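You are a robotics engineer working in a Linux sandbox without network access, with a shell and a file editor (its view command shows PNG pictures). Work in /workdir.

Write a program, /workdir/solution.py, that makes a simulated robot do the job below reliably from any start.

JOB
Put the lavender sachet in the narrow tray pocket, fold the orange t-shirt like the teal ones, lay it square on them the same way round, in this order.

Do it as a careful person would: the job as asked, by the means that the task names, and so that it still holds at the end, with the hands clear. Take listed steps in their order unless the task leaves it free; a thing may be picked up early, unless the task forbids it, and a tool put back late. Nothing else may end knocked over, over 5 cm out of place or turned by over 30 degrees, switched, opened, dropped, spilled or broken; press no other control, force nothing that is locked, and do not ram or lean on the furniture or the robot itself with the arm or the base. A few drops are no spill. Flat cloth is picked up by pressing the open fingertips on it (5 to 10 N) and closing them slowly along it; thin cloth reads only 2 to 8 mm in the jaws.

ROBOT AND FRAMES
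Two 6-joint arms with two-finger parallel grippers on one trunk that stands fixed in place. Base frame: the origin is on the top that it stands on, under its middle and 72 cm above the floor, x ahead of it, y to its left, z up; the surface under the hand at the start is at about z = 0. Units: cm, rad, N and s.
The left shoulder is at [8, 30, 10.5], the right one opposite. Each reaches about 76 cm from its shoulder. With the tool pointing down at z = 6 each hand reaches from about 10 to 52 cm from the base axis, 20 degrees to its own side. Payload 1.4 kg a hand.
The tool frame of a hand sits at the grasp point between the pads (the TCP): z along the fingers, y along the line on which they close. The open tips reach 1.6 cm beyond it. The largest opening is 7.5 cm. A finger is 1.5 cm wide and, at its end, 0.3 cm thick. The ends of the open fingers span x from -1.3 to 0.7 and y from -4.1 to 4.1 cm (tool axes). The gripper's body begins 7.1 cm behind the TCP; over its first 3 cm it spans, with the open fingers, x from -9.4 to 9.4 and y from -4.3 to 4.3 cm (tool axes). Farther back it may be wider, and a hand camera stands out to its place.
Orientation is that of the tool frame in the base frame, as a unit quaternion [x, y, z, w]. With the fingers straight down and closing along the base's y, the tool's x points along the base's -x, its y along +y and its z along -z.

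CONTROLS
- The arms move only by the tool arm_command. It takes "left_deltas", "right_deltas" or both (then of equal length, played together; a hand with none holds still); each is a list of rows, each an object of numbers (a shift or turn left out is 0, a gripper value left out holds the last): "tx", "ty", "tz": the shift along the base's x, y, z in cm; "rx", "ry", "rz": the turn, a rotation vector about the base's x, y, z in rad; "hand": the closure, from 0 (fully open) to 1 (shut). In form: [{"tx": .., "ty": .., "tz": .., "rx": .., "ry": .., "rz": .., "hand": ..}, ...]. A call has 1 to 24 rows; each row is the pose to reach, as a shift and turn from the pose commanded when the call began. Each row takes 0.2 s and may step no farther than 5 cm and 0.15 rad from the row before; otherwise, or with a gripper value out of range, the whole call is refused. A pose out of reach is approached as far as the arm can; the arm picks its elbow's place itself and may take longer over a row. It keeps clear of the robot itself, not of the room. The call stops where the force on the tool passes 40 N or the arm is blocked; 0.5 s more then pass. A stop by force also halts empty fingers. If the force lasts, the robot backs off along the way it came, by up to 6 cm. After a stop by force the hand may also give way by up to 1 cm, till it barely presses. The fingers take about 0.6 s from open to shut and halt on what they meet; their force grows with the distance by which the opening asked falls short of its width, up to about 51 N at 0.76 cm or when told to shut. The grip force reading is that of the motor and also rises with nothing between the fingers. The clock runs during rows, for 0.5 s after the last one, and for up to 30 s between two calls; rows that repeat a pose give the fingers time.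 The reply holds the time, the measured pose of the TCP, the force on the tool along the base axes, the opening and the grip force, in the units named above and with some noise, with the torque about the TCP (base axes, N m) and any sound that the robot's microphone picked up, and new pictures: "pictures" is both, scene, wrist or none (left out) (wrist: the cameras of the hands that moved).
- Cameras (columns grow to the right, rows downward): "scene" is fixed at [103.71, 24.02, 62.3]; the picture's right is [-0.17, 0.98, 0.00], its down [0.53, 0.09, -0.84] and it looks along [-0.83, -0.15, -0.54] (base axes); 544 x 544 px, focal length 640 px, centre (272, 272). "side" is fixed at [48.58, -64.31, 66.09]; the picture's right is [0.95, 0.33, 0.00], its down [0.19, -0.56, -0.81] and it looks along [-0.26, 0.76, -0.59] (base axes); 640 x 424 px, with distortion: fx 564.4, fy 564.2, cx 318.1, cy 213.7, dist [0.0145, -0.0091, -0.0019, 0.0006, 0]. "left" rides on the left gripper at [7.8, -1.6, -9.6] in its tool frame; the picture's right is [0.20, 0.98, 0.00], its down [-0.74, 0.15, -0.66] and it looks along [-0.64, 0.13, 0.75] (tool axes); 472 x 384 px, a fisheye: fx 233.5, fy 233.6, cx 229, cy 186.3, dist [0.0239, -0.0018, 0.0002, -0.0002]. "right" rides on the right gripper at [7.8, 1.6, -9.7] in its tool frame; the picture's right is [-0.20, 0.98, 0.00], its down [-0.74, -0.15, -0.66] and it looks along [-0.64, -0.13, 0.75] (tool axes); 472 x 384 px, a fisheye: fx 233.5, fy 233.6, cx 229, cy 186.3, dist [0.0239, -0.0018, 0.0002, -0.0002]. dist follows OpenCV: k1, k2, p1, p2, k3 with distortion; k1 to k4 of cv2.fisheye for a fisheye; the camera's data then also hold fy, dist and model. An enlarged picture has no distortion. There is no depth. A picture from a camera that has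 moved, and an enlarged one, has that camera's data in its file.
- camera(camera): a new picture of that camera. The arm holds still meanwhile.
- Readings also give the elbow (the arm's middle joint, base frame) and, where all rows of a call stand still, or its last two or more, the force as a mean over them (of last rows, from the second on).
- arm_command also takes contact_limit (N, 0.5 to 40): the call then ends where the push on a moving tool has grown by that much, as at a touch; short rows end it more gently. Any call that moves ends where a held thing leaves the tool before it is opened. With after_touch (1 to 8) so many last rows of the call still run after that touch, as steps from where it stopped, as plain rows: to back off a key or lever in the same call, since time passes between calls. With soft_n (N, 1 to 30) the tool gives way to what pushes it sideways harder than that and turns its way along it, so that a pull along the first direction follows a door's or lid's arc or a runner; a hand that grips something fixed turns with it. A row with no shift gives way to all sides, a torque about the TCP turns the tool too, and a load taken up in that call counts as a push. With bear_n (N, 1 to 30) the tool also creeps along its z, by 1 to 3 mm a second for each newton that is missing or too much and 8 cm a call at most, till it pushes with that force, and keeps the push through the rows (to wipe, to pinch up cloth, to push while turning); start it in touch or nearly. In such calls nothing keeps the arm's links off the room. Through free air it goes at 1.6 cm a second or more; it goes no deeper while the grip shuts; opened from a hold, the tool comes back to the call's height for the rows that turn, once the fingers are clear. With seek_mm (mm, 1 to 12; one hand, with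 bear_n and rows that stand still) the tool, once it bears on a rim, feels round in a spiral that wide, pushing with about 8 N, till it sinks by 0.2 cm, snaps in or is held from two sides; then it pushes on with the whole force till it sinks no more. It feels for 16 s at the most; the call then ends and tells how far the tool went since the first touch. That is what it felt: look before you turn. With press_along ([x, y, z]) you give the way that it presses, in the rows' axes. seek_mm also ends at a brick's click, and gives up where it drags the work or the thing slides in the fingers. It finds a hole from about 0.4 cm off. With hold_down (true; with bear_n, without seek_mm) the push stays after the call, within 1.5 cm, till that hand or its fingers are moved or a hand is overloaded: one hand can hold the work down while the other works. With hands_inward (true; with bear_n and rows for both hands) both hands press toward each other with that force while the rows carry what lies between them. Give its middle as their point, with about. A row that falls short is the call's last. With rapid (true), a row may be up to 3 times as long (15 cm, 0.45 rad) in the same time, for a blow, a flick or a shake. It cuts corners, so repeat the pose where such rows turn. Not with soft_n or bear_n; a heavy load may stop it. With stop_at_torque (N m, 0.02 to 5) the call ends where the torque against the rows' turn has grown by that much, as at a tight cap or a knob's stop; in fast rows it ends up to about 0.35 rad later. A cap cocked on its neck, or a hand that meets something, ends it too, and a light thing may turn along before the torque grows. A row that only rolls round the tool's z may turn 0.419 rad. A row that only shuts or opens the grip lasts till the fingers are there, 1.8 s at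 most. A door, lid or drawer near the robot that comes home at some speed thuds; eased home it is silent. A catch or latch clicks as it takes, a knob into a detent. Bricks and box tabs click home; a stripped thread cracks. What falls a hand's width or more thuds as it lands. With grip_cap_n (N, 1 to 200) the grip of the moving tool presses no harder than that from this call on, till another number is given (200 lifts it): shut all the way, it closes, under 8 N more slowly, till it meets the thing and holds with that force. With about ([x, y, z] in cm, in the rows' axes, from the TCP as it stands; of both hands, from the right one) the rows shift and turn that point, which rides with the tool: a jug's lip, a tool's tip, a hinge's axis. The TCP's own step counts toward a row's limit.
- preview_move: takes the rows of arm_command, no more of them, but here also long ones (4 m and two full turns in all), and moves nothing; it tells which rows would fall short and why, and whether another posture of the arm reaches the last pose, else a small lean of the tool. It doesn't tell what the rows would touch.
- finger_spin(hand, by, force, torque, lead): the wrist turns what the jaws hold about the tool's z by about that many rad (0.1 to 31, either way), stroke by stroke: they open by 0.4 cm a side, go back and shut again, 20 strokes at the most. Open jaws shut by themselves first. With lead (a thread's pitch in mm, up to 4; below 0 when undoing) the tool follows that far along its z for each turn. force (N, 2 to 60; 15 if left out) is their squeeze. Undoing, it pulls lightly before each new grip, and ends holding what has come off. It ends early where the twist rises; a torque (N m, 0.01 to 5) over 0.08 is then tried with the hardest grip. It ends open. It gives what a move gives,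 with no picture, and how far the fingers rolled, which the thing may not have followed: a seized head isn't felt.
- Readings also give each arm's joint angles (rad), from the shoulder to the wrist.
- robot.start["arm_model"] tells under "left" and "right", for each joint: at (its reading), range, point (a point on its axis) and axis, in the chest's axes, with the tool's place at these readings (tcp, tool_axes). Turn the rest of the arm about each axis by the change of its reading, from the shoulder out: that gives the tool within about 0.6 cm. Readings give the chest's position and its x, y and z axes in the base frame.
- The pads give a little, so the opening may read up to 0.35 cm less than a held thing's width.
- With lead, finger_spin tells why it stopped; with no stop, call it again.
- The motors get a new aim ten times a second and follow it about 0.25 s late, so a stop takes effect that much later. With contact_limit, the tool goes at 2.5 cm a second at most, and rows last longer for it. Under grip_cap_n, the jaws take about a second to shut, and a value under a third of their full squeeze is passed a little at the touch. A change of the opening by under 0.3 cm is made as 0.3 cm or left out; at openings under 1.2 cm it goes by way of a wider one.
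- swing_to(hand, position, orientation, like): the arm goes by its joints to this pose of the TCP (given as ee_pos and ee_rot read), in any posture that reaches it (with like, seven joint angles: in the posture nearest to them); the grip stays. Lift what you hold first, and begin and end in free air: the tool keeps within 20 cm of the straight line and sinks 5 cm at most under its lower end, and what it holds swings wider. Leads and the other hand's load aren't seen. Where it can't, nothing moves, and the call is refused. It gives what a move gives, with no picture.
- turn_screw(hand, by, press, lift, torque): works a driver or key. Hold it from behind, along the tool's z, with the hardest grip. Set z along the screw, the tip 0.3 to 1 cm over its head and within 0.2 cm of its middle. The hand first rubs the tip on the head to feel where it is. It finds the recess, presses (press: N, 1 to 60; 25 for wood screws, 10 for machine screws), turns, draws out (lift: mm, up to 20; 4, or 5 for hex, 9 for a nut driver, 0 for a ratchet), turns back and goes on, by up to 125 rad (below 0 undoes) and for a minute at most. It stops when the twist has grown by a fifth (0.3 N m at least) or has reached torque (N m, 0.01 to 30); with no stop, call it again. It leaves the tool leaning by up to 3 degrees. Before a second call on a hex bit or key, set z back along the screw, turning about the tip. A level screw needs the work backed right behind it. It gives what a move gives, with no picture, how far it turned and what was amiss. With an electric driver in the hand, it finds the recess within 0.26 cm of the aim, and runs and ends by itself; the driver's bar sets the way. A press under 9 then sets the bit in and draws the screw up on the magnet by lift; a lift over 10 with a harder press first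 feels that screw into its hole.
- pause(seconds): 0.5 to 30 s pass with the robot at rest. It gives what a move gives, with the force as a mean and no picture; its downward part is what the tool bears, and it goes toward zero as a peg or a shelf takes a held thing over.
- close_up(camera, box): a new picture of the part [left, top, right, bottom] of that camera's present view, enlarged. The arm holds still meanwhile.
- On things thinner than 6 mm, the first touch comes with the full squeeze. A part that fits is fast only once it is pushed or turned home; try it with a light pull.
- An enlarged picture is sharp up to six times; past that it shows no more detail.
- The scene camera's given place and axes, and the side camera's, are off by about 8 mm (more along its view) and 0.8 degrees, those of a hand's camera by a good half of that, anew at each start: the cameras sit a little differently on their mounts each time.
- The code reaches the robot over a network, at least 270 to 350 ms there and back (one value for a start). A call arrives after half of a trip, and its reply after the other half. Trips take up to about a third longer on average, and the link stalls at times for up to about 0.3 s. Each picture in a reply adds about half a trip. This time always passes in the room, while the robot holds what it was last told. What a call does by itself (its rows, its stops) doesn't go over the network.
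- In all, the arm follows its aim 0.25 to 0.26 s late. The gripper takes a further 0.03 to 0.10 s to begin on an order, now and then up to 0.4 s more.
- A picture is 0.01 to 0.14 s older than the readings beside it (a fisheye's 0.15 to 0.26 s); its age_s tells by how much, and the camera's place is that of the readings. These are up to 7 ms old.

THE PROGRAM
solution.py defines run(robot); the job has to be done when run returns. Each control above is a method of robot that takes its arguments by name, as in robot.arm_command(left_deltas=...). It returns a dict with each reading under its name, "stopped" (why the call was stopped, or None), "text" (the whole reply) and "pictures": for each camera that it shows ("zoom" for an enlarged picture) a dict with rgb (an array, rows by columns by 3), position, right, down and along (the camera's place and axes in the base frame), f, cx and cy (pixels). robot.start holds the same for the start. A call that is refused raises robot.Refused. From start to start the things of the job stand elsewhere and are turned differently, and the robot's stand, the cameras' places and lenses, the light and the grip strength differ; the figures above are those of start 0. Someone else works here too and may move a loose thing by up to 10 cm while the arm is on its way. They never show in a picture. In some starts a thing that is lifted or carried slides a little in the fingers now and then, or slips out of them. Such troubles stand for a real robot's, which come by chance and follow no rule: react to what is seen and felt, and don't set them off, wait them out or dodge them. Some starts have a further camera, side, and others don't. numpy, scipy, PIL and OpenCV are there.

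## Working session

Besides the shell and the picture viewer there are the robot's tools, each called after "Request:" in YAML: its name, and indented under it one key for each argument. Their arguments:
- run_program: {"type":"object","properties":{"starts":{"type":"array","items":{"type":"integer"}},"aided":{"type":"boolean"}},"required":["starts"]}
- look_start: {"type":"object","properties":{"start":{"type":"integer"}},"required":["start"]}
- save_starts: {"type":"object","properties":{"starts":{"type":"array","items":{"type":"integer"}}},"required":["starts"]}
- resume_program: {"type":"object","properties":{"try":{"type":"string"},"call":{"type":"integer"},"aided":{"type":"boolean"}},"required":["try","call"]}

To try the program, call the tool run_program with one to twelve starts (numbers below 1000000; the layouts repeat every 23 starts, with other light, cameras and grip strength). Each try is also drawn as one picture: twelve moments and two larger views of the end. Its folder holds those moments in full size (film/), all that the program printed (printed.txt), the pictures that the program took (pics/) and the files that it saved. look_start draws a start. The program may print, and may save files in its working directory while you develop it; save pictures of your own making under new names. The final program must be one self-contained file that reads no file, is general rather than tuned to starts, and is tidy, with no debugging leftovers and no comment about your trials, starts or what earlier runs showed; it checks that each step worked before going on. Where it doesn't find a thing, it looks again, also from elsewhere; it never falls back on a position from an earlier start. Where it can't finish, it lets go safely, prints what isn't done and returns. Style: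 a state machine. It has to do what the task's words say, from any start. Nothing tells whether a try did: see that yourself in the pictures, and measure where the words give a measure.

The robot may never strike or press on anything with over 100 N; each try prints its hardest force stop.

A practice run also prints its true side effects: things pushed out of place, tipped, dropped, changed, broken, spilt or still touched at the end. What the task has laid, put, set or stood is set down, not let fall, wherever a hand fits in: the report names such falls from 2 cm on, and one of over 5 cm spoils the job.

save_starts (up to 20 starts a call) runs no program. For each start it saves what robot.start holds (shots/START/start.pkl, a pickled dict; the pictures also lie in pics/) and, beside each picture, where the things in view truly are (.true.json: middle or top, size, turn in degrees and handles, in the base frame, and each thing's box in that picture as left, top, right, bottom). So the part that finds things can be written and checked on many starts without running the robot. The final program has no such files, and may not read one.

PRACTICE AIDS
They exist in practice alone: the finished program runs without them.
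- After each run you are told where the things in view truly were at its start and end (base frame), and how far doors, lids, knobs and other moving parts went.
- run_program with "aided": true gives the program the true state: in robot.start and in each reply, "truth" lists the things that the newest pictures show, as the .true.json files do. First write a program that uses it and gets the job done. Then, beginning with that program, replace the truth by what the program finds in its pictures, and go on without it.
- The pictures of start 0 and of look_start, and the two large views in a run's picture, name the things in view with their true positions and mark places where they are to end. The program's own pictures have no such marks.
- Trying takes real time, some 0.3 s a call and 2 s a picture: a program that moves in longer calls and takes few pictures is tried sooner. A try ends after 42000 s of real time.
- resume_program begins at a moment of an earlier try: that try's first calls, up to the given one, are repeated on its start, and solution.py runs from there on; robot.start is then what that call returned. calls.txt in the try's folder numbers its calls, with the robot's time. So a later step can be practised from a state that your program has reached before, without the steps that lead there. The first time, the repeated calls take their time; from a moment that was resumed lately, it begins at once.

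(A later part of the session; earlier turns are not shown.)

View /tmp/a.png

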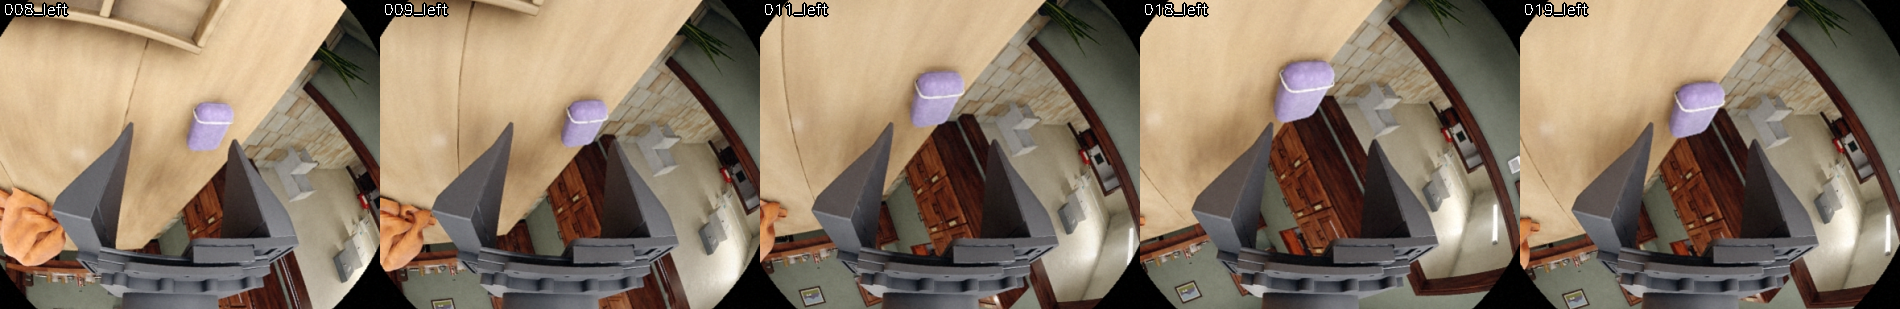

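```bash
cd /workdir && ls && cat build.sh && cat dev/v033.py
```

```text
build.sh
chk.py
chk2.py
dev
fin.py
ga.py
hd.py
hf.py
hs.py
hs2.py
mont.py
pics
pk.py
pk2.py
prof.py
pull.py
runs
sa.py
seq.py
sf.py
sfs.py
sh.py
sheet.py
sheet2.py
shg.py
shots
slv.py
solution.py
src
src_014
src_015
src_016
src_017
src_018
src_021
src_024
src_025
src_027
src_028
src_029
src_030
src_031
src_032
src_033
st3.py
start0
strip.py
t_top.py
top.py
#!/bin/bash
# build.sh [extra dev files]: no arguments = the final program
cd /workdir && cat src/a_kin.py src/b_arms.py src/c_see.py src/d_job.py "$@" > solution.py

ORDER = [0, 3, 4, 5, 6, 8, 10, 11, 12, 14, 17, 20]
def variants(job, n):
    v = ORDER.index(n % 23) if n % 23 in ORDER else n
    job.TIP, job.LIFT, job.CREASE = ((14.5, 5.0, 7.9), (16.3, 5.5, 8.15), (15.4, 8.5, 8.0))[v % 3]
    log('VARIANT tip', job.TIP, 'lift', job.LIFT)

def fold_sides(self):
    outline = self.overview(0.8)
    for hand in HANDS:
        for k, part in enumerate(self.PARTS):
            if k == 1 and not self.folds[hand, 'shoulder']:
                self.folds[hand, 'shoulder'] += 1
                fold_shoulder(self, hand, outline)
                return self.fold_sides
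            reach = self.half_width(outline, hand, part.stations)
            if (reach or part.unfolded * (not k and not self.folds[hand, part])) > part.widest and self.folds[hand, part] < 2 - k:
                self.folds[hand, part] += 1
                self.fold_part(hand, part, reach or part.unfolded)
                return self.fold_sides
    return self.fold_in_half
Job.fold_sides = fold_sides

def fold_shoulder(self, hand, outline):
    shirt, outward = self.shirt, SIDE[hand] * self.shirt.across
    normal = unit(0.53 * outward + 0.85 * shirt.along)
    guess = shirt.point(SHIRT_LENGTH - 0.62 * (self.TIP - COLLAR), SIDE[hand] * self.TIP)
    edge = outline.edge(guess, shirt.along, 5)
    grip = Grip(guess if edge is None else edge, normal, -outward - shirt.along, bite=3.1, opening=4.1, doubt=2.5, tilt=0.2)
    log('  SHOULDER', hand, edge is not None and r1([shirt.s(edge), shirt.t(edge)]))
    self.pinch({hand: grip}, press=0.9)
    held = grip.inside(grip.bite)
    landing = held - 2 * max((held - shirt.origin) @ outward - self.CREASE, 1.5) * outward + 0.8 * shirt.along
    self.swing_over({hand: (at(landing, 2.3), lean(self.arms.aim[hand][1], outward, 0.45))}, ROUND, self.LIFT)
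    self.let_go({hand: -2.5 * outward})

def around(job, far): return [at(job.shirt.point(s, t), z) for s in (-8, far) for t in (-12, 12) for z in (0, 8)]
_swing = Handling.swing_over
def swing_over(self, landings, *a, **k):
    if len(landings) == 2: film(self, 'drawn', around(self, 44), self.eyes.fixed)
    _swing(self, landings, *a, **k)
    if len(landings) == 2:
        log('  LAND', *(f'{h[0]} {r1(self.arms.aim[h][0])} {att(self.arms.aim[h][1])}' for h in HANDS)); film(self, 'landed', around(self, 22), self.eyes.fixed)
Handling.swing_over = swing_over

_draw = Job.draw_out
def draw_out(self, collar):
    before = self.shirt; f = _draw(self, collar)
    log('  DRAW by', r1(before.s(f.origin) - collar + SHIRT_LENGTH), 'hem', r1(f.origin), *(f'{h[0]} {r1(self.arms.aim[h][0])} {att(self.arms.aim[h][1])}' for h in HANDS)); return f
Job.draw_out = draw_out

_off = Handling.keep_off_tray
def keep_off_tray(self, grip, margin):
    o = grip.offset; _off(self, grip, margin)
    if norm(np.atleast_1d(grip.offset - o)) > 0: log('  OFFTRAY', r1(grip.offset - o))
Handling.keep_off_tray = keep_off_tray

_check_stack = Job.check_stack
def check_stack(self):
    DEV['tag'] = 'end'; _check_stack(self); DEV['tag'] = None
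    self.arms.move({'left': To(at(self.pile.point(-11.5, 1), 20), tool(angle(self.pile.along) - 1.5), WIDE_OPEN)}, look=True)
    t, s, t0 = true('teal'), true('orange'), DEV['teal0']; f = Frame(t['centre'][:2], heading(math.radians(t['yaw'] - 90))); q = np.array(s['corners'] + [s['neck']])[:, :2]
    log('RESULT end', 's', r1(f.s(q)), 't', r1(f.t(q)), 'top', s['top_z'], 'teal', r1(np.array(t['centre']) - t0['centre'])[:2], round(t['yaw'] - t0['yaw']))
Job.check_stack = check_stack
DEV['retrace'] = ('check_stack', 'fold_sides')
LIMIT = 360
```

```bash
cd /workdir && cat src/d_job.py
```

```text
# ---------------------------------------------------------------- handling cloth

PILE, TRAY, POCKET_FLOOR = (22.9, 18.9, 4.8), (33.6, 24.0, 2.4), 0.6
SHIRT_LENGTH, COLLAR = 42.8, 5.3
HOVER, THINNEST_HOLD, FIRM_HOLD, ALL_LAYERS = 4.8, 0.08, 0.13, 0.55
AHEAD = np.array([1.0, 0.0])

# Paths of a fold, as shares of its length and of its height.
ROUND = tuple(((1 - math.cos(a)) / 2, math.sin(a)) for a in np.arange(1, 7) * math.pi / 6)
HIGH = ((0.07, 0.38), (0.25, 0.73), (0.45, 1.0), (0.65, 1.0), (0.8, 0.9), (0.92, 0.45), (1.0, 0.0))


def first_workable(plan, choices):
    """The first of several choices for which `plan` finds a way."""
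    for choice in choices[:-1]:
        try:
            plan(choice)
            return choice
        except Trouble:
            continue
    return choices[-1]


class Grip:
    """A corner or edge of the shirt and the way to take it: the inner finger lands `bite` from it, along `inward`.

    While the jaws shut, the hand's dip grows by `rock`, which keeps the outer finger down at the cloth's edge.
    """

    def __init__(self, point, outward, inward, corner=False, offset=0.0, bite=3.3, opening=4.0, doubt=4.0, rock=0.0, **attitude):
        self.point, self.outward, self.inward = point, unit(outward), unit(inward)
        self.corner, self.offset, self.bite, self.opening, self.doubt, self.rock = corner, offset, bite, opening, doubt, rock
        self.attitudes = attitudes(self.inward, **attitude)

    def inside(self, depth):
        return self.point + self.offset + depth * self.inward

    def middle(self):
        return self.inside(self.bite - self.opening / 2)

    def find(self, outline, reach):
        if self.corner:
            return outline.corner(self.outward, self.point, reach)
        return outline.edge(self.point, self.outward, reach)


class Handling:
    """Looking at the shirt, taking hold of it and letting it go."""

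    def __init__(self, robot):
        self.arms = Arms(robot)
        self.eyes = Eyes(self.arms)
        self.lane, self.table, self.tray = 0.0, None, None

    def outline(self, *views):
        outline = Outline()
        for view in views:
            outline.add(view, self.table)
        return outline

    def parked(self, hand):
        p = [26, self.lane + SIDE[hand] * 26, 19]
        return To(p, tool(0.3 * azimuth(hand, p)))

    def park(self):
        """Takes the hands out of the fixed camera's view of the work."""
        step = {hand: self.parked(hand) for hand in HANDS}
        if any(norm(step[hand].p - self.arms.aim[hand][0]) > 0.1 for hand in HANDS):
            apart = self.shifted(HANDS, lambda hand: [9, 3 * SIDE[hand]], 2)
            self.arms.move(*first_workable(self.arms.plan, [[step], [apart, step]]))

    def tour(self, z):
        """Views of the table from the hands, one place after another."""
        for hand, y in (('left', 40), ('left', 22), ('left', 4), ('right', -14), ('right', -32)):
            for x in (46, 32):
                self.arms.move({other: self.parked(other) for other in HANDS} | {hand: To([x, y, 15], tool(azimuth(hand, [x, y])), WIDE_OPEN)},
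                               look=True)
                yield self.eyes.hand(hand, z)

    def search(self, name, find, z):
        """Looks with the hands for a thing that the fixed camera doesn't show."""
        found = next(filter(None, map(find, self.tour(z))), None)
        if found is None:
            raise Trouble(f'the {name} is not in sight')
        return found

    def scene_outline(self, z):
        """The outline in the fixed camera's picture, sharpened by an enlarged one."""
        outline = self.outline(self.eyes.scene(z))
        if outline.cloth.any():
            outline.add(self.eyes.scene(z, grown(outline.cloth, 6 * SCALE)), self.table)
        return outline

    def hand_view(self, hand, near, z, radius=9):
        """The newest view from a hand; where glare hides the colours around `near`, an enlarged one of that part."""
        view, around = self.eyes.hand(hand, z), norm(GRID - near) < radius
        return view if view.glare(around) < 0.25 else self.eyes.hand(hand, z, around & view.seen)

    def overview(self, z=0.3):
        self.park()
        outline = self.scene_outline(z)
        if area(outline.cloth) < 100:
            outline = self.outline(*self.tour(z))
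        if area(outline.cloth) < 100:
            raise Trouble('the shirt is not in sight')
        return outline

    def abreast(self, x, span, z, R=None, rows=1):
        """A step that holds the hands side by side over the lane."""
        places = {hand: [x, self.lane + SIDE[hand] * span / 2, z] for hand in HANDS}
        return {hand: To(p, R[hand] if R else tool(azimuth(hand, p)), rows=rows) for hand, p in places.items()}

    def shifted(self, hands, level, up, jaws=None, rows=1):
        """A step that shifts hands from where they are now; `level` gives each hand's shift along the table."""
        return {hand: To(off_base(hand, self.arms.aim[hand][0] + at(level(hand), up)), None, jaws, rows) for hand in hands}

    def look_closely(self, hand, grip, z=0.2, farther=0.0):
        """Moves a grip to where the hand's camera sees it, if that is within its doubt or `farther` beyond."""
        reach, outline = grip.doubt + farther, self.outline(self.hand_view(hand, grip.point, z))
        found = grip.find(outline, reach + 1)
        if found is not None and norm(found - grip.point) < reach:
            grip.point = found
        return outline

    def keep_off_tray(self, grip, margin):
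        """Shifts a grip whose outer finger would come within `margin` of the tray's wall."""
        finger = grip.inside(grip.bite - grip.opening)
        if self.tray.covers(finger, TRAY, margin):
            grip.offset = grip.offset - (self.tray.t(finger) + TRAY[1] / 2 + margin) * self.tray.across

    def pinch_attitudes(self, grips):
        return self.arms.choose({hand: ([at(grip.middle(), z) for z in (-0.5, HOVER)], *grip.attitudes) for hand, grip in grips.items()})

    def approach(self, step):
        """Comes down to a step from above, and takes pictures there."""
        self.arms.move({hand: to._replace(p=off_base(hand, to.p + 3 * UP)) for hand, to in step.items()}, step, look=True)

    def pinch(self, grips, press=0.7):
        """Takes the grips, a dict by hand, pressing the open fingertips on the cloth and closing them along it.

        The hands' cameras correct the grips, and a hand that closes on nothing looks and tries again, with a deeper bite.
        """
        arms, R = self.arms, self.pinch_attitudes(grips)
        for hand, grip in grips.items():
            grip.inward = unit(R[hand][:2, 1] * np.sign(R[hand][:2, 1] @ grip.inward))
        empty = grips

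        def step(z, opening=1.0, rows=1):
            return {hand: To(at(grip.middle(), z), lean(R[hand], grip.inward, -opening * grip.rock * (1 - attempt / 3)), opening * grip.opening, rows)
                    for hand, grip in empty.items()}

        for attempt in range(3):
            if attempt:
                arms.move(step(0.8, rows=4), step(HOVER), look=True)
            else:
                self.approach(step(HOVER))
            for hand, grip in empty.items():
                self.look_closely(hand, grip, farther=3.0 * attempt)
                self.keep_off_tray(grip, 0.9 + 0.8 * attempt)
            self.shut(step(2.2, rows=2), step(-press, rows=3), step(-press - 0.1), step(-press - 0.4 - 0.3 * attempt, 0, 5), step(-0.9, 0, 2))
            empty = {hand: grip for hand, grip in grips.items() if arms.width(hand) < FIRM_HOLD}
            if not empty:
                return
            for grip in empty.values():
                grip.bite, grip.opening = grip.bite + 1.0, min(grip.opening + 1.0, WIDE_OPEN)
        raise Trouble('the fingers close on nothing')

    def shut(self, *steps):
        """Plays steps that end with shut jaws; cloth that escapes a finger on the way doesn't end them."""
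        try:
            self.arms.move(*steps)
        except Slipped:
            self.arms.move(steps[-1], steps[-1])

    def gather(self, grips):
        """Takes a stack of layers by its sides: the inner fingers hold it down and the outer ones push its edges up to them.

        Returns the outlines that the hands saw just before.
        """
        arms, R = self.arms, self.pinch_attitudes(grips)

        def step(closure, z, rows=1):
            poses = {}
            for hand, grip in grips.items():
                opening, leant = (1 - closure) * grip.opening, lean(R[hand], grip.inward, closure * grip.rock)
                to_inner = leant[:, 1] * np.sign(leant[:2, 1] @ grip.inward) * opening / 2
                middle = grip.inside(grip.bite - 0.8 * closure) - to_inner[:2]
                poses[hand] = To(at(middle, z + abs(to_inner[2])), leant, opening, rows)
            return poses

        self.approach(step(0, HOVER))
        outlines = [self.look_closely(hand, grip, 0.8) for hand, grip in grips.items()]
        self.shut(step(0, 2.5, 2), step(0, -0.4, 3), step(0, -0.5), step(0.5, -0.5, 4), step(1, -0.3, 4), step(1, -0.2, 2))
        return outlines

    def withdraw(self, grips, frame):
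        """Opens hands that have gathered the sides of a stack, and draws them out past its edges, which spreads them again."""
        def step(share, up, rows):
            return self.shifted(grips, lambda hand: SIDE[hand] * share * (grips[hand].bite + 0.5) * frame.across, up, 3.0, rows)

        self.arms.move(step(0.25, 0.6, 4), step(1.0, 2.2, 4), step(1.15, 8, 2))

    def swing_over(self, landings, path, height, stride=3.0):
        """Carries the hands along a path to their landings, a dict of hand -> (position, orientation)."""
        steps = [{} for _ in path]
        for hand, (p, R) in landings.items():
            start, R_start = at(self.arms.aim[hand][0], 0.2), self.arms.aim[hand][1]
            for i, (share, rise) in enumerate(path):
                turned = turn((i + 1) / len(path) * turn_between(R_start, R))
                steps[i][hand] = To(start + share * (p - start) + rise * height * UP, turned @ R_start)
        self.carry(*steps, stride=stride)

    def carry(self, *steps, **options):
        """Moves with cloth in the hands, and checks that it stayed there."""
        holding = [hand for hand in HANDS if self.arms.jaws[hand] == 0]
        self.arms.move(*steps, **options)
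        if any(self.arms.width(hand) < THINNEST_HOLD for hand in holding):
            raise Slipped('the cloth has left the fingers')

    def let_go(self, wipes):
        """Opens the hands and draws each along its wipe, which rolls out the pinched tuft, then lifts them."""
        def step(share, up, rows):
            return self.shifted(wipes, lambda hand: share * wipes[hand], up, 2.8, rows)

        self.arms.move(step(0.4, 0.1, 3), step(1.0, 0.3, 2), step(1.25, 7.0, 2))


# ---------------------------------------------------------------- the job

Part = namedtuple('Part', 'stations held unfolded widest crease follows ahead bite')


class Job(Handling):
    """The state machine. Each state looks, checks what came before, acts, and returns the next state."""

    MOST_VISITS, MOST_TROUBLES, MOST_SPREADS = 12, 4, 4
    PARTS = (Part((4, 7), 6.5, 15.0, 12.0, 8.2, 0.55, -0.7, 2.5), Part((27, 30, 33), 30, 18.7, 12.0, 8.15, 0.0, 1.1, 2.8))

    def __init__(self, robot):
        super().__init__(robot)
        self.pile = self.shirt = None
        self.table_edge, self.hem_width = 0.0, 16.5
        self.visits, self.troubles, self.folds = Counter(), Counter(), Counter()
        self.to_do = ['put the sachet in the pocket', 'fold the t-shirt', 'lay it on the pile']

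    def run(self):
        state = self.survey
        while state and self.visits[state] < self.MOST_VISITS and self.troubles[state] < self.MOST_TROUBLES:
            self.visits[state] += 1
            try:
                state = state()
            except Exception as trouble:
                print(f'{state.__name__}: {trouble}')
                self.troubles[state] += 1
                state = self.recover(state)
        self.release_all()
        print('Not done: ' + '; '.join(self.to_do) if self.to_do else 'Done.')

    def done(self, task):
        self.to_do = [other for other in self.to_do if task not in other]

    def recover(self, state):
        """Lets go, and goes back to the state that looks at how things lie now."""
        self.release_all()
        self.eyes.forget()
        return {self.spread_by_sleeves: self.take_first_sleeve, self.spread_by_hem: self.check_flat, self.check_flat: self.spread_by_hem,
                self.sight_shirt: self.fold_sides, self.fold_in_half: self.check_fold, self.stack: self.check_fold}.get(state, state)

    def release_all(self):
        """Sets down what the hands hold and takes them out of the way; a step that fails is tried again."""
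        for step in (self.set_down, self.open_hands, self.lift_hands, self.park):
            for _ in range(3):
                try:
                    step()
                    break
                except Trouble as trouble:
                    print(f'letting go: {trouble}')

    def set_down(self):
        arms = self.arms
        raised = [hand for hand in HANDS if arms.jaws[hand] == 0 and arms.width(hand) >= THINNEST_HOLD and arms.aim[hand][0][2] > 3.5]
        if raised:
            too_near_tray = max(arms.aim[hand][0][1] for hand in raised) - self.lane - 14
            if too_near_tray > 0 and self.table is not None:
                arms.move(self.shifted(raised, lambda hand: np.zeros(2), 3), self.shifted(raised, lambda hand: [0, -too_near_tray], 3))
            arms.move({hand: To(at(arms.aim[hand][0], 2 + arms.space.height(arms.aim[hand][0][:2]))) for hand in raised})

    def open_hands(self):
        arms = self.arms
        shut = {hand: p for hand, (p, _) in arms.aim.items() if arms.jaws[hand] < 2.5}
        if shut:
            arms.move({hand: To(at(p, max(p[2] + 0.3, 1.0)), None, arms.width(hand) + 2.8, 3) for hand, p in shut.items()}, grip_cap_n=200)

    def lift_hands(self):
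        low = [hand for hand in HANDS if self.arms.aim[hand][0][2] < 8]
        if low:
            self.arms.move(self.shifted(low, lambda hand: np.zeros(2), 7))

    # ---- the pile and the sachet

    def survey(self):
        self.find_pile()
        self.find_pocket()
        self.lane = min(np.clip(self.beside_pile(36), -14, 3), self.beside_pile(33))
        return self.stow_sachet

    def beside_pile(self, by):
        return self.pile.point(-8)[1] - by

    def find_pile(self):
        """Finds the pile and the way it is turned with the fixed camera, then its exact place with the left hand's camera."""
        self.park()
        seen = self.eyes.scene(3.8).pile()
        self.set_pile(Frame(seen.point(-1.5), seen.along) if seen else self.search('teal pile', View.pile, 3.8))
        for _ in range(2):
            self.arms.move({'left': To(at(self.pile.point(-5), 9), tool(angle(self.pile.along)), WIDE_OPEN)}, look=True)
< truncated lines 319-486 >
...is.along)
        return width > 27.5 and self.shirt.s(neck) > 39.0 and abs(spread @ axis.along) < 2.6

    def spread_by_hem(self):
        """Hangs the shirt by the corners of its hem and draws it over the table's edge onto the table, the collar last."""
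        corners, hem = self.near_corners(self.overview())
        grips = first_workable(self.pinch_attitudes, [
            {hand: Grip(corners[hand], SIDE[hand] * hem.across - hem.along, 0.5 * hem.along - SIDE[hand] * hem.across,
                        corner=True, offset=up * hem.along, doubt=6.0, turned=[SIDE[hand]]) for hand in HANDS} for up in (0.7, 2.0, 3.3, 4.6)])
        self.pinch(grips)
        for hand in HANDS:
            self.eyes.calibrate(corners[hand], grips[hand].point, 0.3)
        self.lane = min(np.clip(-9, self.beside_pile(34), self.beside_pile(32.2)), 3)
        up, span = grips['right'].offset @ hem.along - 0.7, 26.5
        last = self.table_edge - SHIRT_LENGTH
        near = max(np.clip(last - 1.7, 13.5, 17.0), min(clear_of_base(self.lane - 8, 12.5) + 5.6, last + 0.7), clear_of_base(self.lane - span / 2, 12.0)) + up
        ends = self.abreast(near, span, 1.4)
        R = self.arms.choose({hand: ([np.array(ends[hand].p)], *attitudes(0.2 * AHEAD - [0, SIDE[hand]], turned=[SIDE[hand]], firm=0.3))
                              for hand in HANDS})

        def beyond_edge(by, z, rows=1):
            reach = min(farthest_x(hand, self.lane + SIDE[hand] * span / 2, z - up) for hand in HANDS)
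            return self.abreast(min(self.table_edge + by, reach), span, z - up, rows=rows)

        self.carry(self.shifted(HANDS, lambda hand: 2 * hem.along, 6.4, rows=2), beyond_edge(-18, 28.5), beyond_edge(-1, 46),
                   beyond_edge(3.5, 44, 2), beyond_edge(4.5, 41.5, 2))
        self.carry(beyond_edge(0, 38.5, 2), self.abreast(near + 19, span, 17.3),
                   self.abreast(near + 6, span, 5.0, R), self.abreast(near, span, 1.4, R, rows=3))
        self.let_go({hand: np.zeros(2) for hand in HANDS})
        return self.check_flat

    def check_flat(self):
        flat = self.measure(self.overview())
        return self.sight_shirt if flat or self.visits[self.spread_by_hem] >= self.MOST_SPREADS else self.spread_by_hem

    def sight_shirt(self):
        """Lets the hands find the hem's corners and the collar's points, which sets the fixed camera right for the folding."""
        outline, shirt = self.overview(), self.shirt
        corners = self.near_corners(self.overview(0.8))[0]
        places = {hand: off_base(hand, at(corners[hand] + 2 * shirt.along, 5.5)) for hand in HANDS}
        self.approach({hand: To(p, tool(azimuth(hand, p) + 0.9 * SIDE[hand]), WIDE_OPEN) for hand, p in places.items()})
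        for hand, seen in corners.items():
            found = self.outline(self.hand_view(hand, seen, 0.8)).corner(unit(SIDE[hand] * shirt.across - 1.2 * shirt.along), seen, 6)
            if found is not None:
                self.eyes.calibrate(seen, found, 0.8, weight=4.0)
                corners[hand] = found
        if self.shows_collar(outline, shirt):
            seen = self.collar_points(outline, shirt)
            found = self.collar_points(self.outline(self.view_of_collar(self.far_end(outline, shirt))), shirt)
            for hand in HANDS:
                if abs((found[hand] - corners[hand]) @ shirt.along - SHIRT_LENGTH) < 3.0:
                    self.eyes.calibrate(seen[hand], found[hand], 0.3, weight=1.5)
        self.measure(self.overview())
        return self.fold_sides

    # ---- folding

    def half_width(self, outline, hand, stations):
        """How far the shirt reaches out on a hand's side, at most, at these distances from the hem."""
        outward = SIDE[hand] * self.shirt.across
        edges = [outline.edge(self.shirt.point(s) + 15 * outward, outward, reach=11) for s in stations]
        return max((SIDE[hand] * self.shirt.t(edge) for edge in edges if edge is not None), default=None)

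    def fold_sides(self):
        """Folds in the next part of a side that still reaches out too far."""
        outline = self.overview(0.8)
        for hand in HANDS:
            for part in self.PARTS:
                reach = self.half_width(outline, hand, part.stations)
                if (reach or part.unfolded * (not self.folds[hand, part])) > part.widest and self.folds[hand, part] < 2:
                    self.folds[hand, part] += 1
                    self.fold_part(hand, part, reach or part.unfolded)
                    return self.fold_sides
        return self.fold_in_half

    def fold_part(self, hand, part, reach):
        shirt, outward = self.shirt, SIDE[hand] * self.shirt.across
        seen = shirt.point(part.held) + reach * outward
        grip = Grip(seen, outward, -outward, bite=part.bite, opening=part.bite + 0.8)
        self.pinch({hand: grip})
        held = grip.inside(grip.bite)
        crease = part.crease + part.follows * (grip.point - seen) @ outward - 0.4 * np.clip(part.unfolded - 1.2 - reach, 0, 2.5)
        landing = held - 2 * max((held - shirt.origin) @ outward - crease, 1.5) * outward + part.ahead * shirt.along
        height = max(3.2, 0.36 * norm(landing - grip.middle()))
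        self.swing_over({hand: (at(landing, 2.3), lean(self.arms.aim[hand][1], outward, 0.45))}, ROUND, height)
        self.let_go({hand: -2.5 * outward})

    OVERHANG, HELD, RELEASE, LEAN, ARC, PITCH, OUT = 3.2, 4.4, 2.0, 0.1, 15.5, 0.6, 0.15

    def hem_middle(self, outline):
        """The middle of the hem, now that the sides are folded in; also notes how wide it is."""
        shirt, middle = self.shirt, self.shirt.origin
        sides = [outline.edge(shirt.point(4.5, SIDE[hand] * 8), SIDE[hand] * shirt.across, half=2.5) for hand in HANDS]
        if all(side is not None for side in sides):
            middle, self.hem_width = shirt.point(0, shirt.t(np.mean(sides, 0))), np.clip(norm(sides[0] - sides[1]), 15, 17.5)
        edge = outline.edge(middle, -shirt.along, half=5)
        return middle if edge is None else edge

    def shoulders(self, outline, collar):
        """For each hand the place on the shoulder's edge that lies just within the side's crease."""
        shirt, points = self.shirt, {}
        for hand, point in collar.items():
            outward = SIDE[hand] * shirt.across
            side = outline.edge(point + 3.2 * outward - 3.5 * shirt.along, outward, 4.5, 1.0)
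            beside = 1.5 if side is None else np.clip((side - point) @ outward - 0.8, 0.0, 3.0)
            points[hand] = point + beside * outward - (0.6 + 0.55 * beside) * shirt.along
        return points

    def draw_out(self, collar):
        """Draws the shirt, held at its shoulders, away from the robot: this straightens it and makes room behind its hem.

        `collar` tells how far along the shirt's frame the hands found the collar. Returns the frame at the hem.
        """
        shirt, hem = self.shirt, collar - SHIRT_LENGTH
        within_reach = min(farthest_x(hand, p[1], 3) - 9 - p[0] for hand, (p, _) in self.arms.aim.items())
        by = max(min(22 - shirt.point(hem)[0], within_reach), 2.0)
        self.carry(self.shifted(HANDS, lambda hand: 0.3 * by * shirt.along, 2.5), self.shifted(HANDS, lambda hand: by * shirt.along, 3.5), stride=2.5)
        return Frame(shirt.point(hem + by), shirt.along)

    def fold_in_half(self):
        """Takes the shoulders, with the flaps on them, and lays the collar just beyond the hem."""
        hem, outline = self.hem_middle(self.overview(1.0)), self.overview(0.5)
        collar = self.collar_points(outline, self.shirt)
        neck = (collar['left'] + collar['right']) / 2
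        shirt = self.shirt = Frame(hem, neck - hem)
        shoulders, back, outward = self.shoulders(outline, collar), -shirt.along, {hand: SIDE[hand] * shirt.across for hand in HANDS}
        grips = first_workable(self.pinch_attitudes, [
            {hand: Grip(shoulders[hand], shirt.along, back - 0.55 * outward[hand], offset=deeper * back, bite=4.0, opening=5.2, doubt=2.5,
                        rock=0.8 * dip, dip=dip, tilt=0.4, turned=[SIDE[hand]]) for hand in HANDS}
            for dip, deeper in ((0.3, 0), (0.15, 0), (0.15, 1), (0.05, 1), (0.05, 2), (0.05, 3))])
        self.pinch(grips, press=1.3)
        found = {hand: shirt.s(neck + grip.point - shoulders[hand]) for hand, grip in grips.items()}
        below_neck = {hand: found[hand] - shirt.s(grip.middle()) for hand, grip in grips.items()}
        shirt = self.shirt = self.draw_out(np.mean(list(found.values())))
        landings = {hand: at(shirt.point(below_neck[hand] - self.OVERHANG, shirt.t(grips[hand].middle()) + 0.25 * SIDE[hand]), 3.0) for hand in HANDS}

        def landing_attitudes(wipes):
            return self.arms.choose({hand: ([p, p + at(2.6 * wipes[hand], 0.6), p + at(2 * shirt.along, 4)],
                                            *attitudes(wipes[hand], 0.4, -0.2, True, [SIDE[hand]])) for hand, p in landings.items()})

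        def step(along_wipe, up):
            return self.shifted(HANDS, lambda hand: along_wipe * wipes[hand], up, 3.4, 3)

        wipes = first_workable(landing_attitudes, [{hand: size * unit(back + out * outward[hand]) for hand in HANDS}
                                                   for size in (1.0, 0.4) for out in (self.OUT, -0.2, -0.6)])
        R = landing_attitudes(wipes)
        self.swing_over({hand: (landings[hand], R[hand]) for hand in HANDS}, HIGH, self.ARC, stride=3.5)
        self.arms.move(step(0.8, 0.1), step(2.6, 0.6), step(3.0, 7.5))
        return self.check_fold

    @staticmethod
    def extents(frame, points):
        """The near, far, right and left bounds of points in a frame."""
        if not len(points):
            raise Trouble("the folded shirt doesn't show")
        return (*np.percentile(frame.s(points), [0.5, 99]), *np.percentile(frame.t(points), [0.7, 99.3]))

    def squared(self, frame, points):
        """The frame, turned a little so that its box around the points is smallest."""
        def turned(by):
            return Frame(frame.origin, heading(angle(frame.along) + by))

        def cost(by):
            return math.log(np.prod([np.ptp(np.percentile(v, [2, 98])) for v in (turned(by).s(points), turned(by).t(points))])) + 0.6 * by ** 2

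        return turned(min(np.arange(-0.25, 0.251, 0.01), key=cost))

    def check_fold(self):
        """Turns the shirt's frame square to the folded shirt, and shifts it if the hem can't be where it was left."""
        self.packet = GRID[largest(self.overview(1.3).cloth)]
        near, far, right, left = self.extents(self.shirt, self.packet)
        if far - near > 36:
            return self.fold_in_half
        if not 17 < far - near < 28:
            raise Trouble('the shirt is not folded in half')
        shirt = self.squared(self.shirt, self.packet)
        _, far, right, left = self.extents(shirt, self.packet)
        self.shirt = Frame(shirt.point(np.clip(0, far - 21.5, far - 16.5), np.clip(0, (right + left) / 2 - 1.5, (right + left) / 2 + 1.5)), shirt.along)
        self.done('fold')
        return self.stack

    # ---- onto the pile

    def side_grip(self, hand, held, side, inner):
        """The grip on a side of the folded shirt that lands the inner finger at `inner` from its axis, well within the lowest layer."""
        outward, bite = SIDE[hand] * self.shirt.across, np.clip(side - inner, 4.0, 6.6)
        return Grip(self.shirt.point(held) + side * outward, outward, -outward, offset=-max(side - inner - bite, 0) * outward, bite=bite,
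                    opening=min(bite + 1.4, WIDE_OPEN), doubt=1.5, rock=0.25, dip=0.2, loose=True, turned=[SIDE[hand]], firm=2.0)

    def stack(self):
        """Lifts the folded shirt by the sides of its open end, lays it on the pile, the fold first, and draws it square."""
        self.find_pile()
        arms, shirt = self.arms, self.shirt
        near, far, right, left = self.extents(shirt, self.packet)
        held = np.clip(near + 8.0, self.HELD, self.HELD + 1.5) + 1.2 * self.troubles[self.stack]
        sides = self.extents(shirt, self.packet[abs(shirt.s(self.packet) - held) < 1.5])[:1:-1]
        inner = self.hem_width / 2 - 4.6 - 0.4 * self.troubles[self.stack]
        grips = {hand: self.side_grip(hand, held, abs(t), inner) for hand, t in zip(HANDS, sides)}
        close_views = [shirt.s(GRID[largest(outline.cloth)]) for outline in self.gather(grips) if area(outline.cloth) > 100]
        if min(map(arms.width, HANDS)) < ALL_LAYERS:
            arms.move(self.shifted(HANDS, lambda hand: np.zeros(2), 1.2))
            self.withdraw(grips, shirt)
            raise Trouble('the fingers missed some layers of the folded shirt')
        near = np.mean([near] + [np.clip(np.percentile(s, 0.3), near - 2, near + 2) for s in close_views])
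        fingers = [grip.inside(grip.bite) for grip in grips.values()]
        start, half_span = Frame(np.mean(fingers, 0), shirt.along), norm(fingers[0] - fingers[1]) / 2 + 1.1
        end = Frame(self.pile.point(held + 0.5 - (near + far + PILE[0]) / 2, -(right + left + sum(sides)) / 4),
                    heading(angle(self.pile.along) - 0.02 - 0.0022 * self.pile.origin[1]))
        hang, top = far - held, PILE[2]
        R_start = {hand: lean(arms.aim[hand][1], grip.inward, self.LEAN) for hand, grip in grips.items()}

        def step(frame, s, z, rows=1, pitch=0.0):
            turned = turn(at(pitch * frame.across, 0)) @ turn([0, 0, angle(frame.along) - angle(start.along)])
            places = {hand: frame.point(s, SIDE[hand] * half_span) for hand in HANDS}
            return {hand: To(at(xy, z + droop(hand, xy)), turned @ R_start[hand], rows=rows) for hand, xy in places.items()}

        self.carry(step(start, 0.7, 4, 3), step(start, 0.3 * hang, 0.65 * hang), stride=3.0)
        self.carry(step(start, hang - 5, top + hang + 1.2), step(end, hang - 4.5, top + hang + 1.2), stride=3.2)
        self.carry(step(end, hang - 4.5, top + hang - 0.3, 2), step(end, hang - 5.5, top + 0.7 * hang), step(end, 5, top + 6.3, 1, self.PITCH),
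                   step(end, 2.4, top + 4, 2, self.PITCH), step(end, 0, top + self.RELEASE, 5, 0.35), stride=2.8)
        self.withdraw(grips, end)
        return self.check_stack

    def check_stack(self):
        """Compares the shirt's size and place with the pile's."""
        self.park()
        middle = Frame(self.pile.point(-PILE[0] / 2), self.pile.along)
        view = self.eyes.scene(PILE[2] + 1, Frame(middle.point(0, -5), middle.along).covers(GRID, PILE, 10.0))
        cloth = view.shirt(self.table | middle.covers(GRID, PILE, 2.0))
        if cloth is not None and area(cloth) > 200:
            bounds = np.reshape(self.extents(middle, GRID[cloth]), (2, 2))
            if abs(np.ptp(bounds, axis=1) - PILE[:2]).max() < 3.0 and abs(bounds.mean(1)).max() < 3.0:
                self.done('pile')
        return None


def run(robot):
    Job(robot).run()
```

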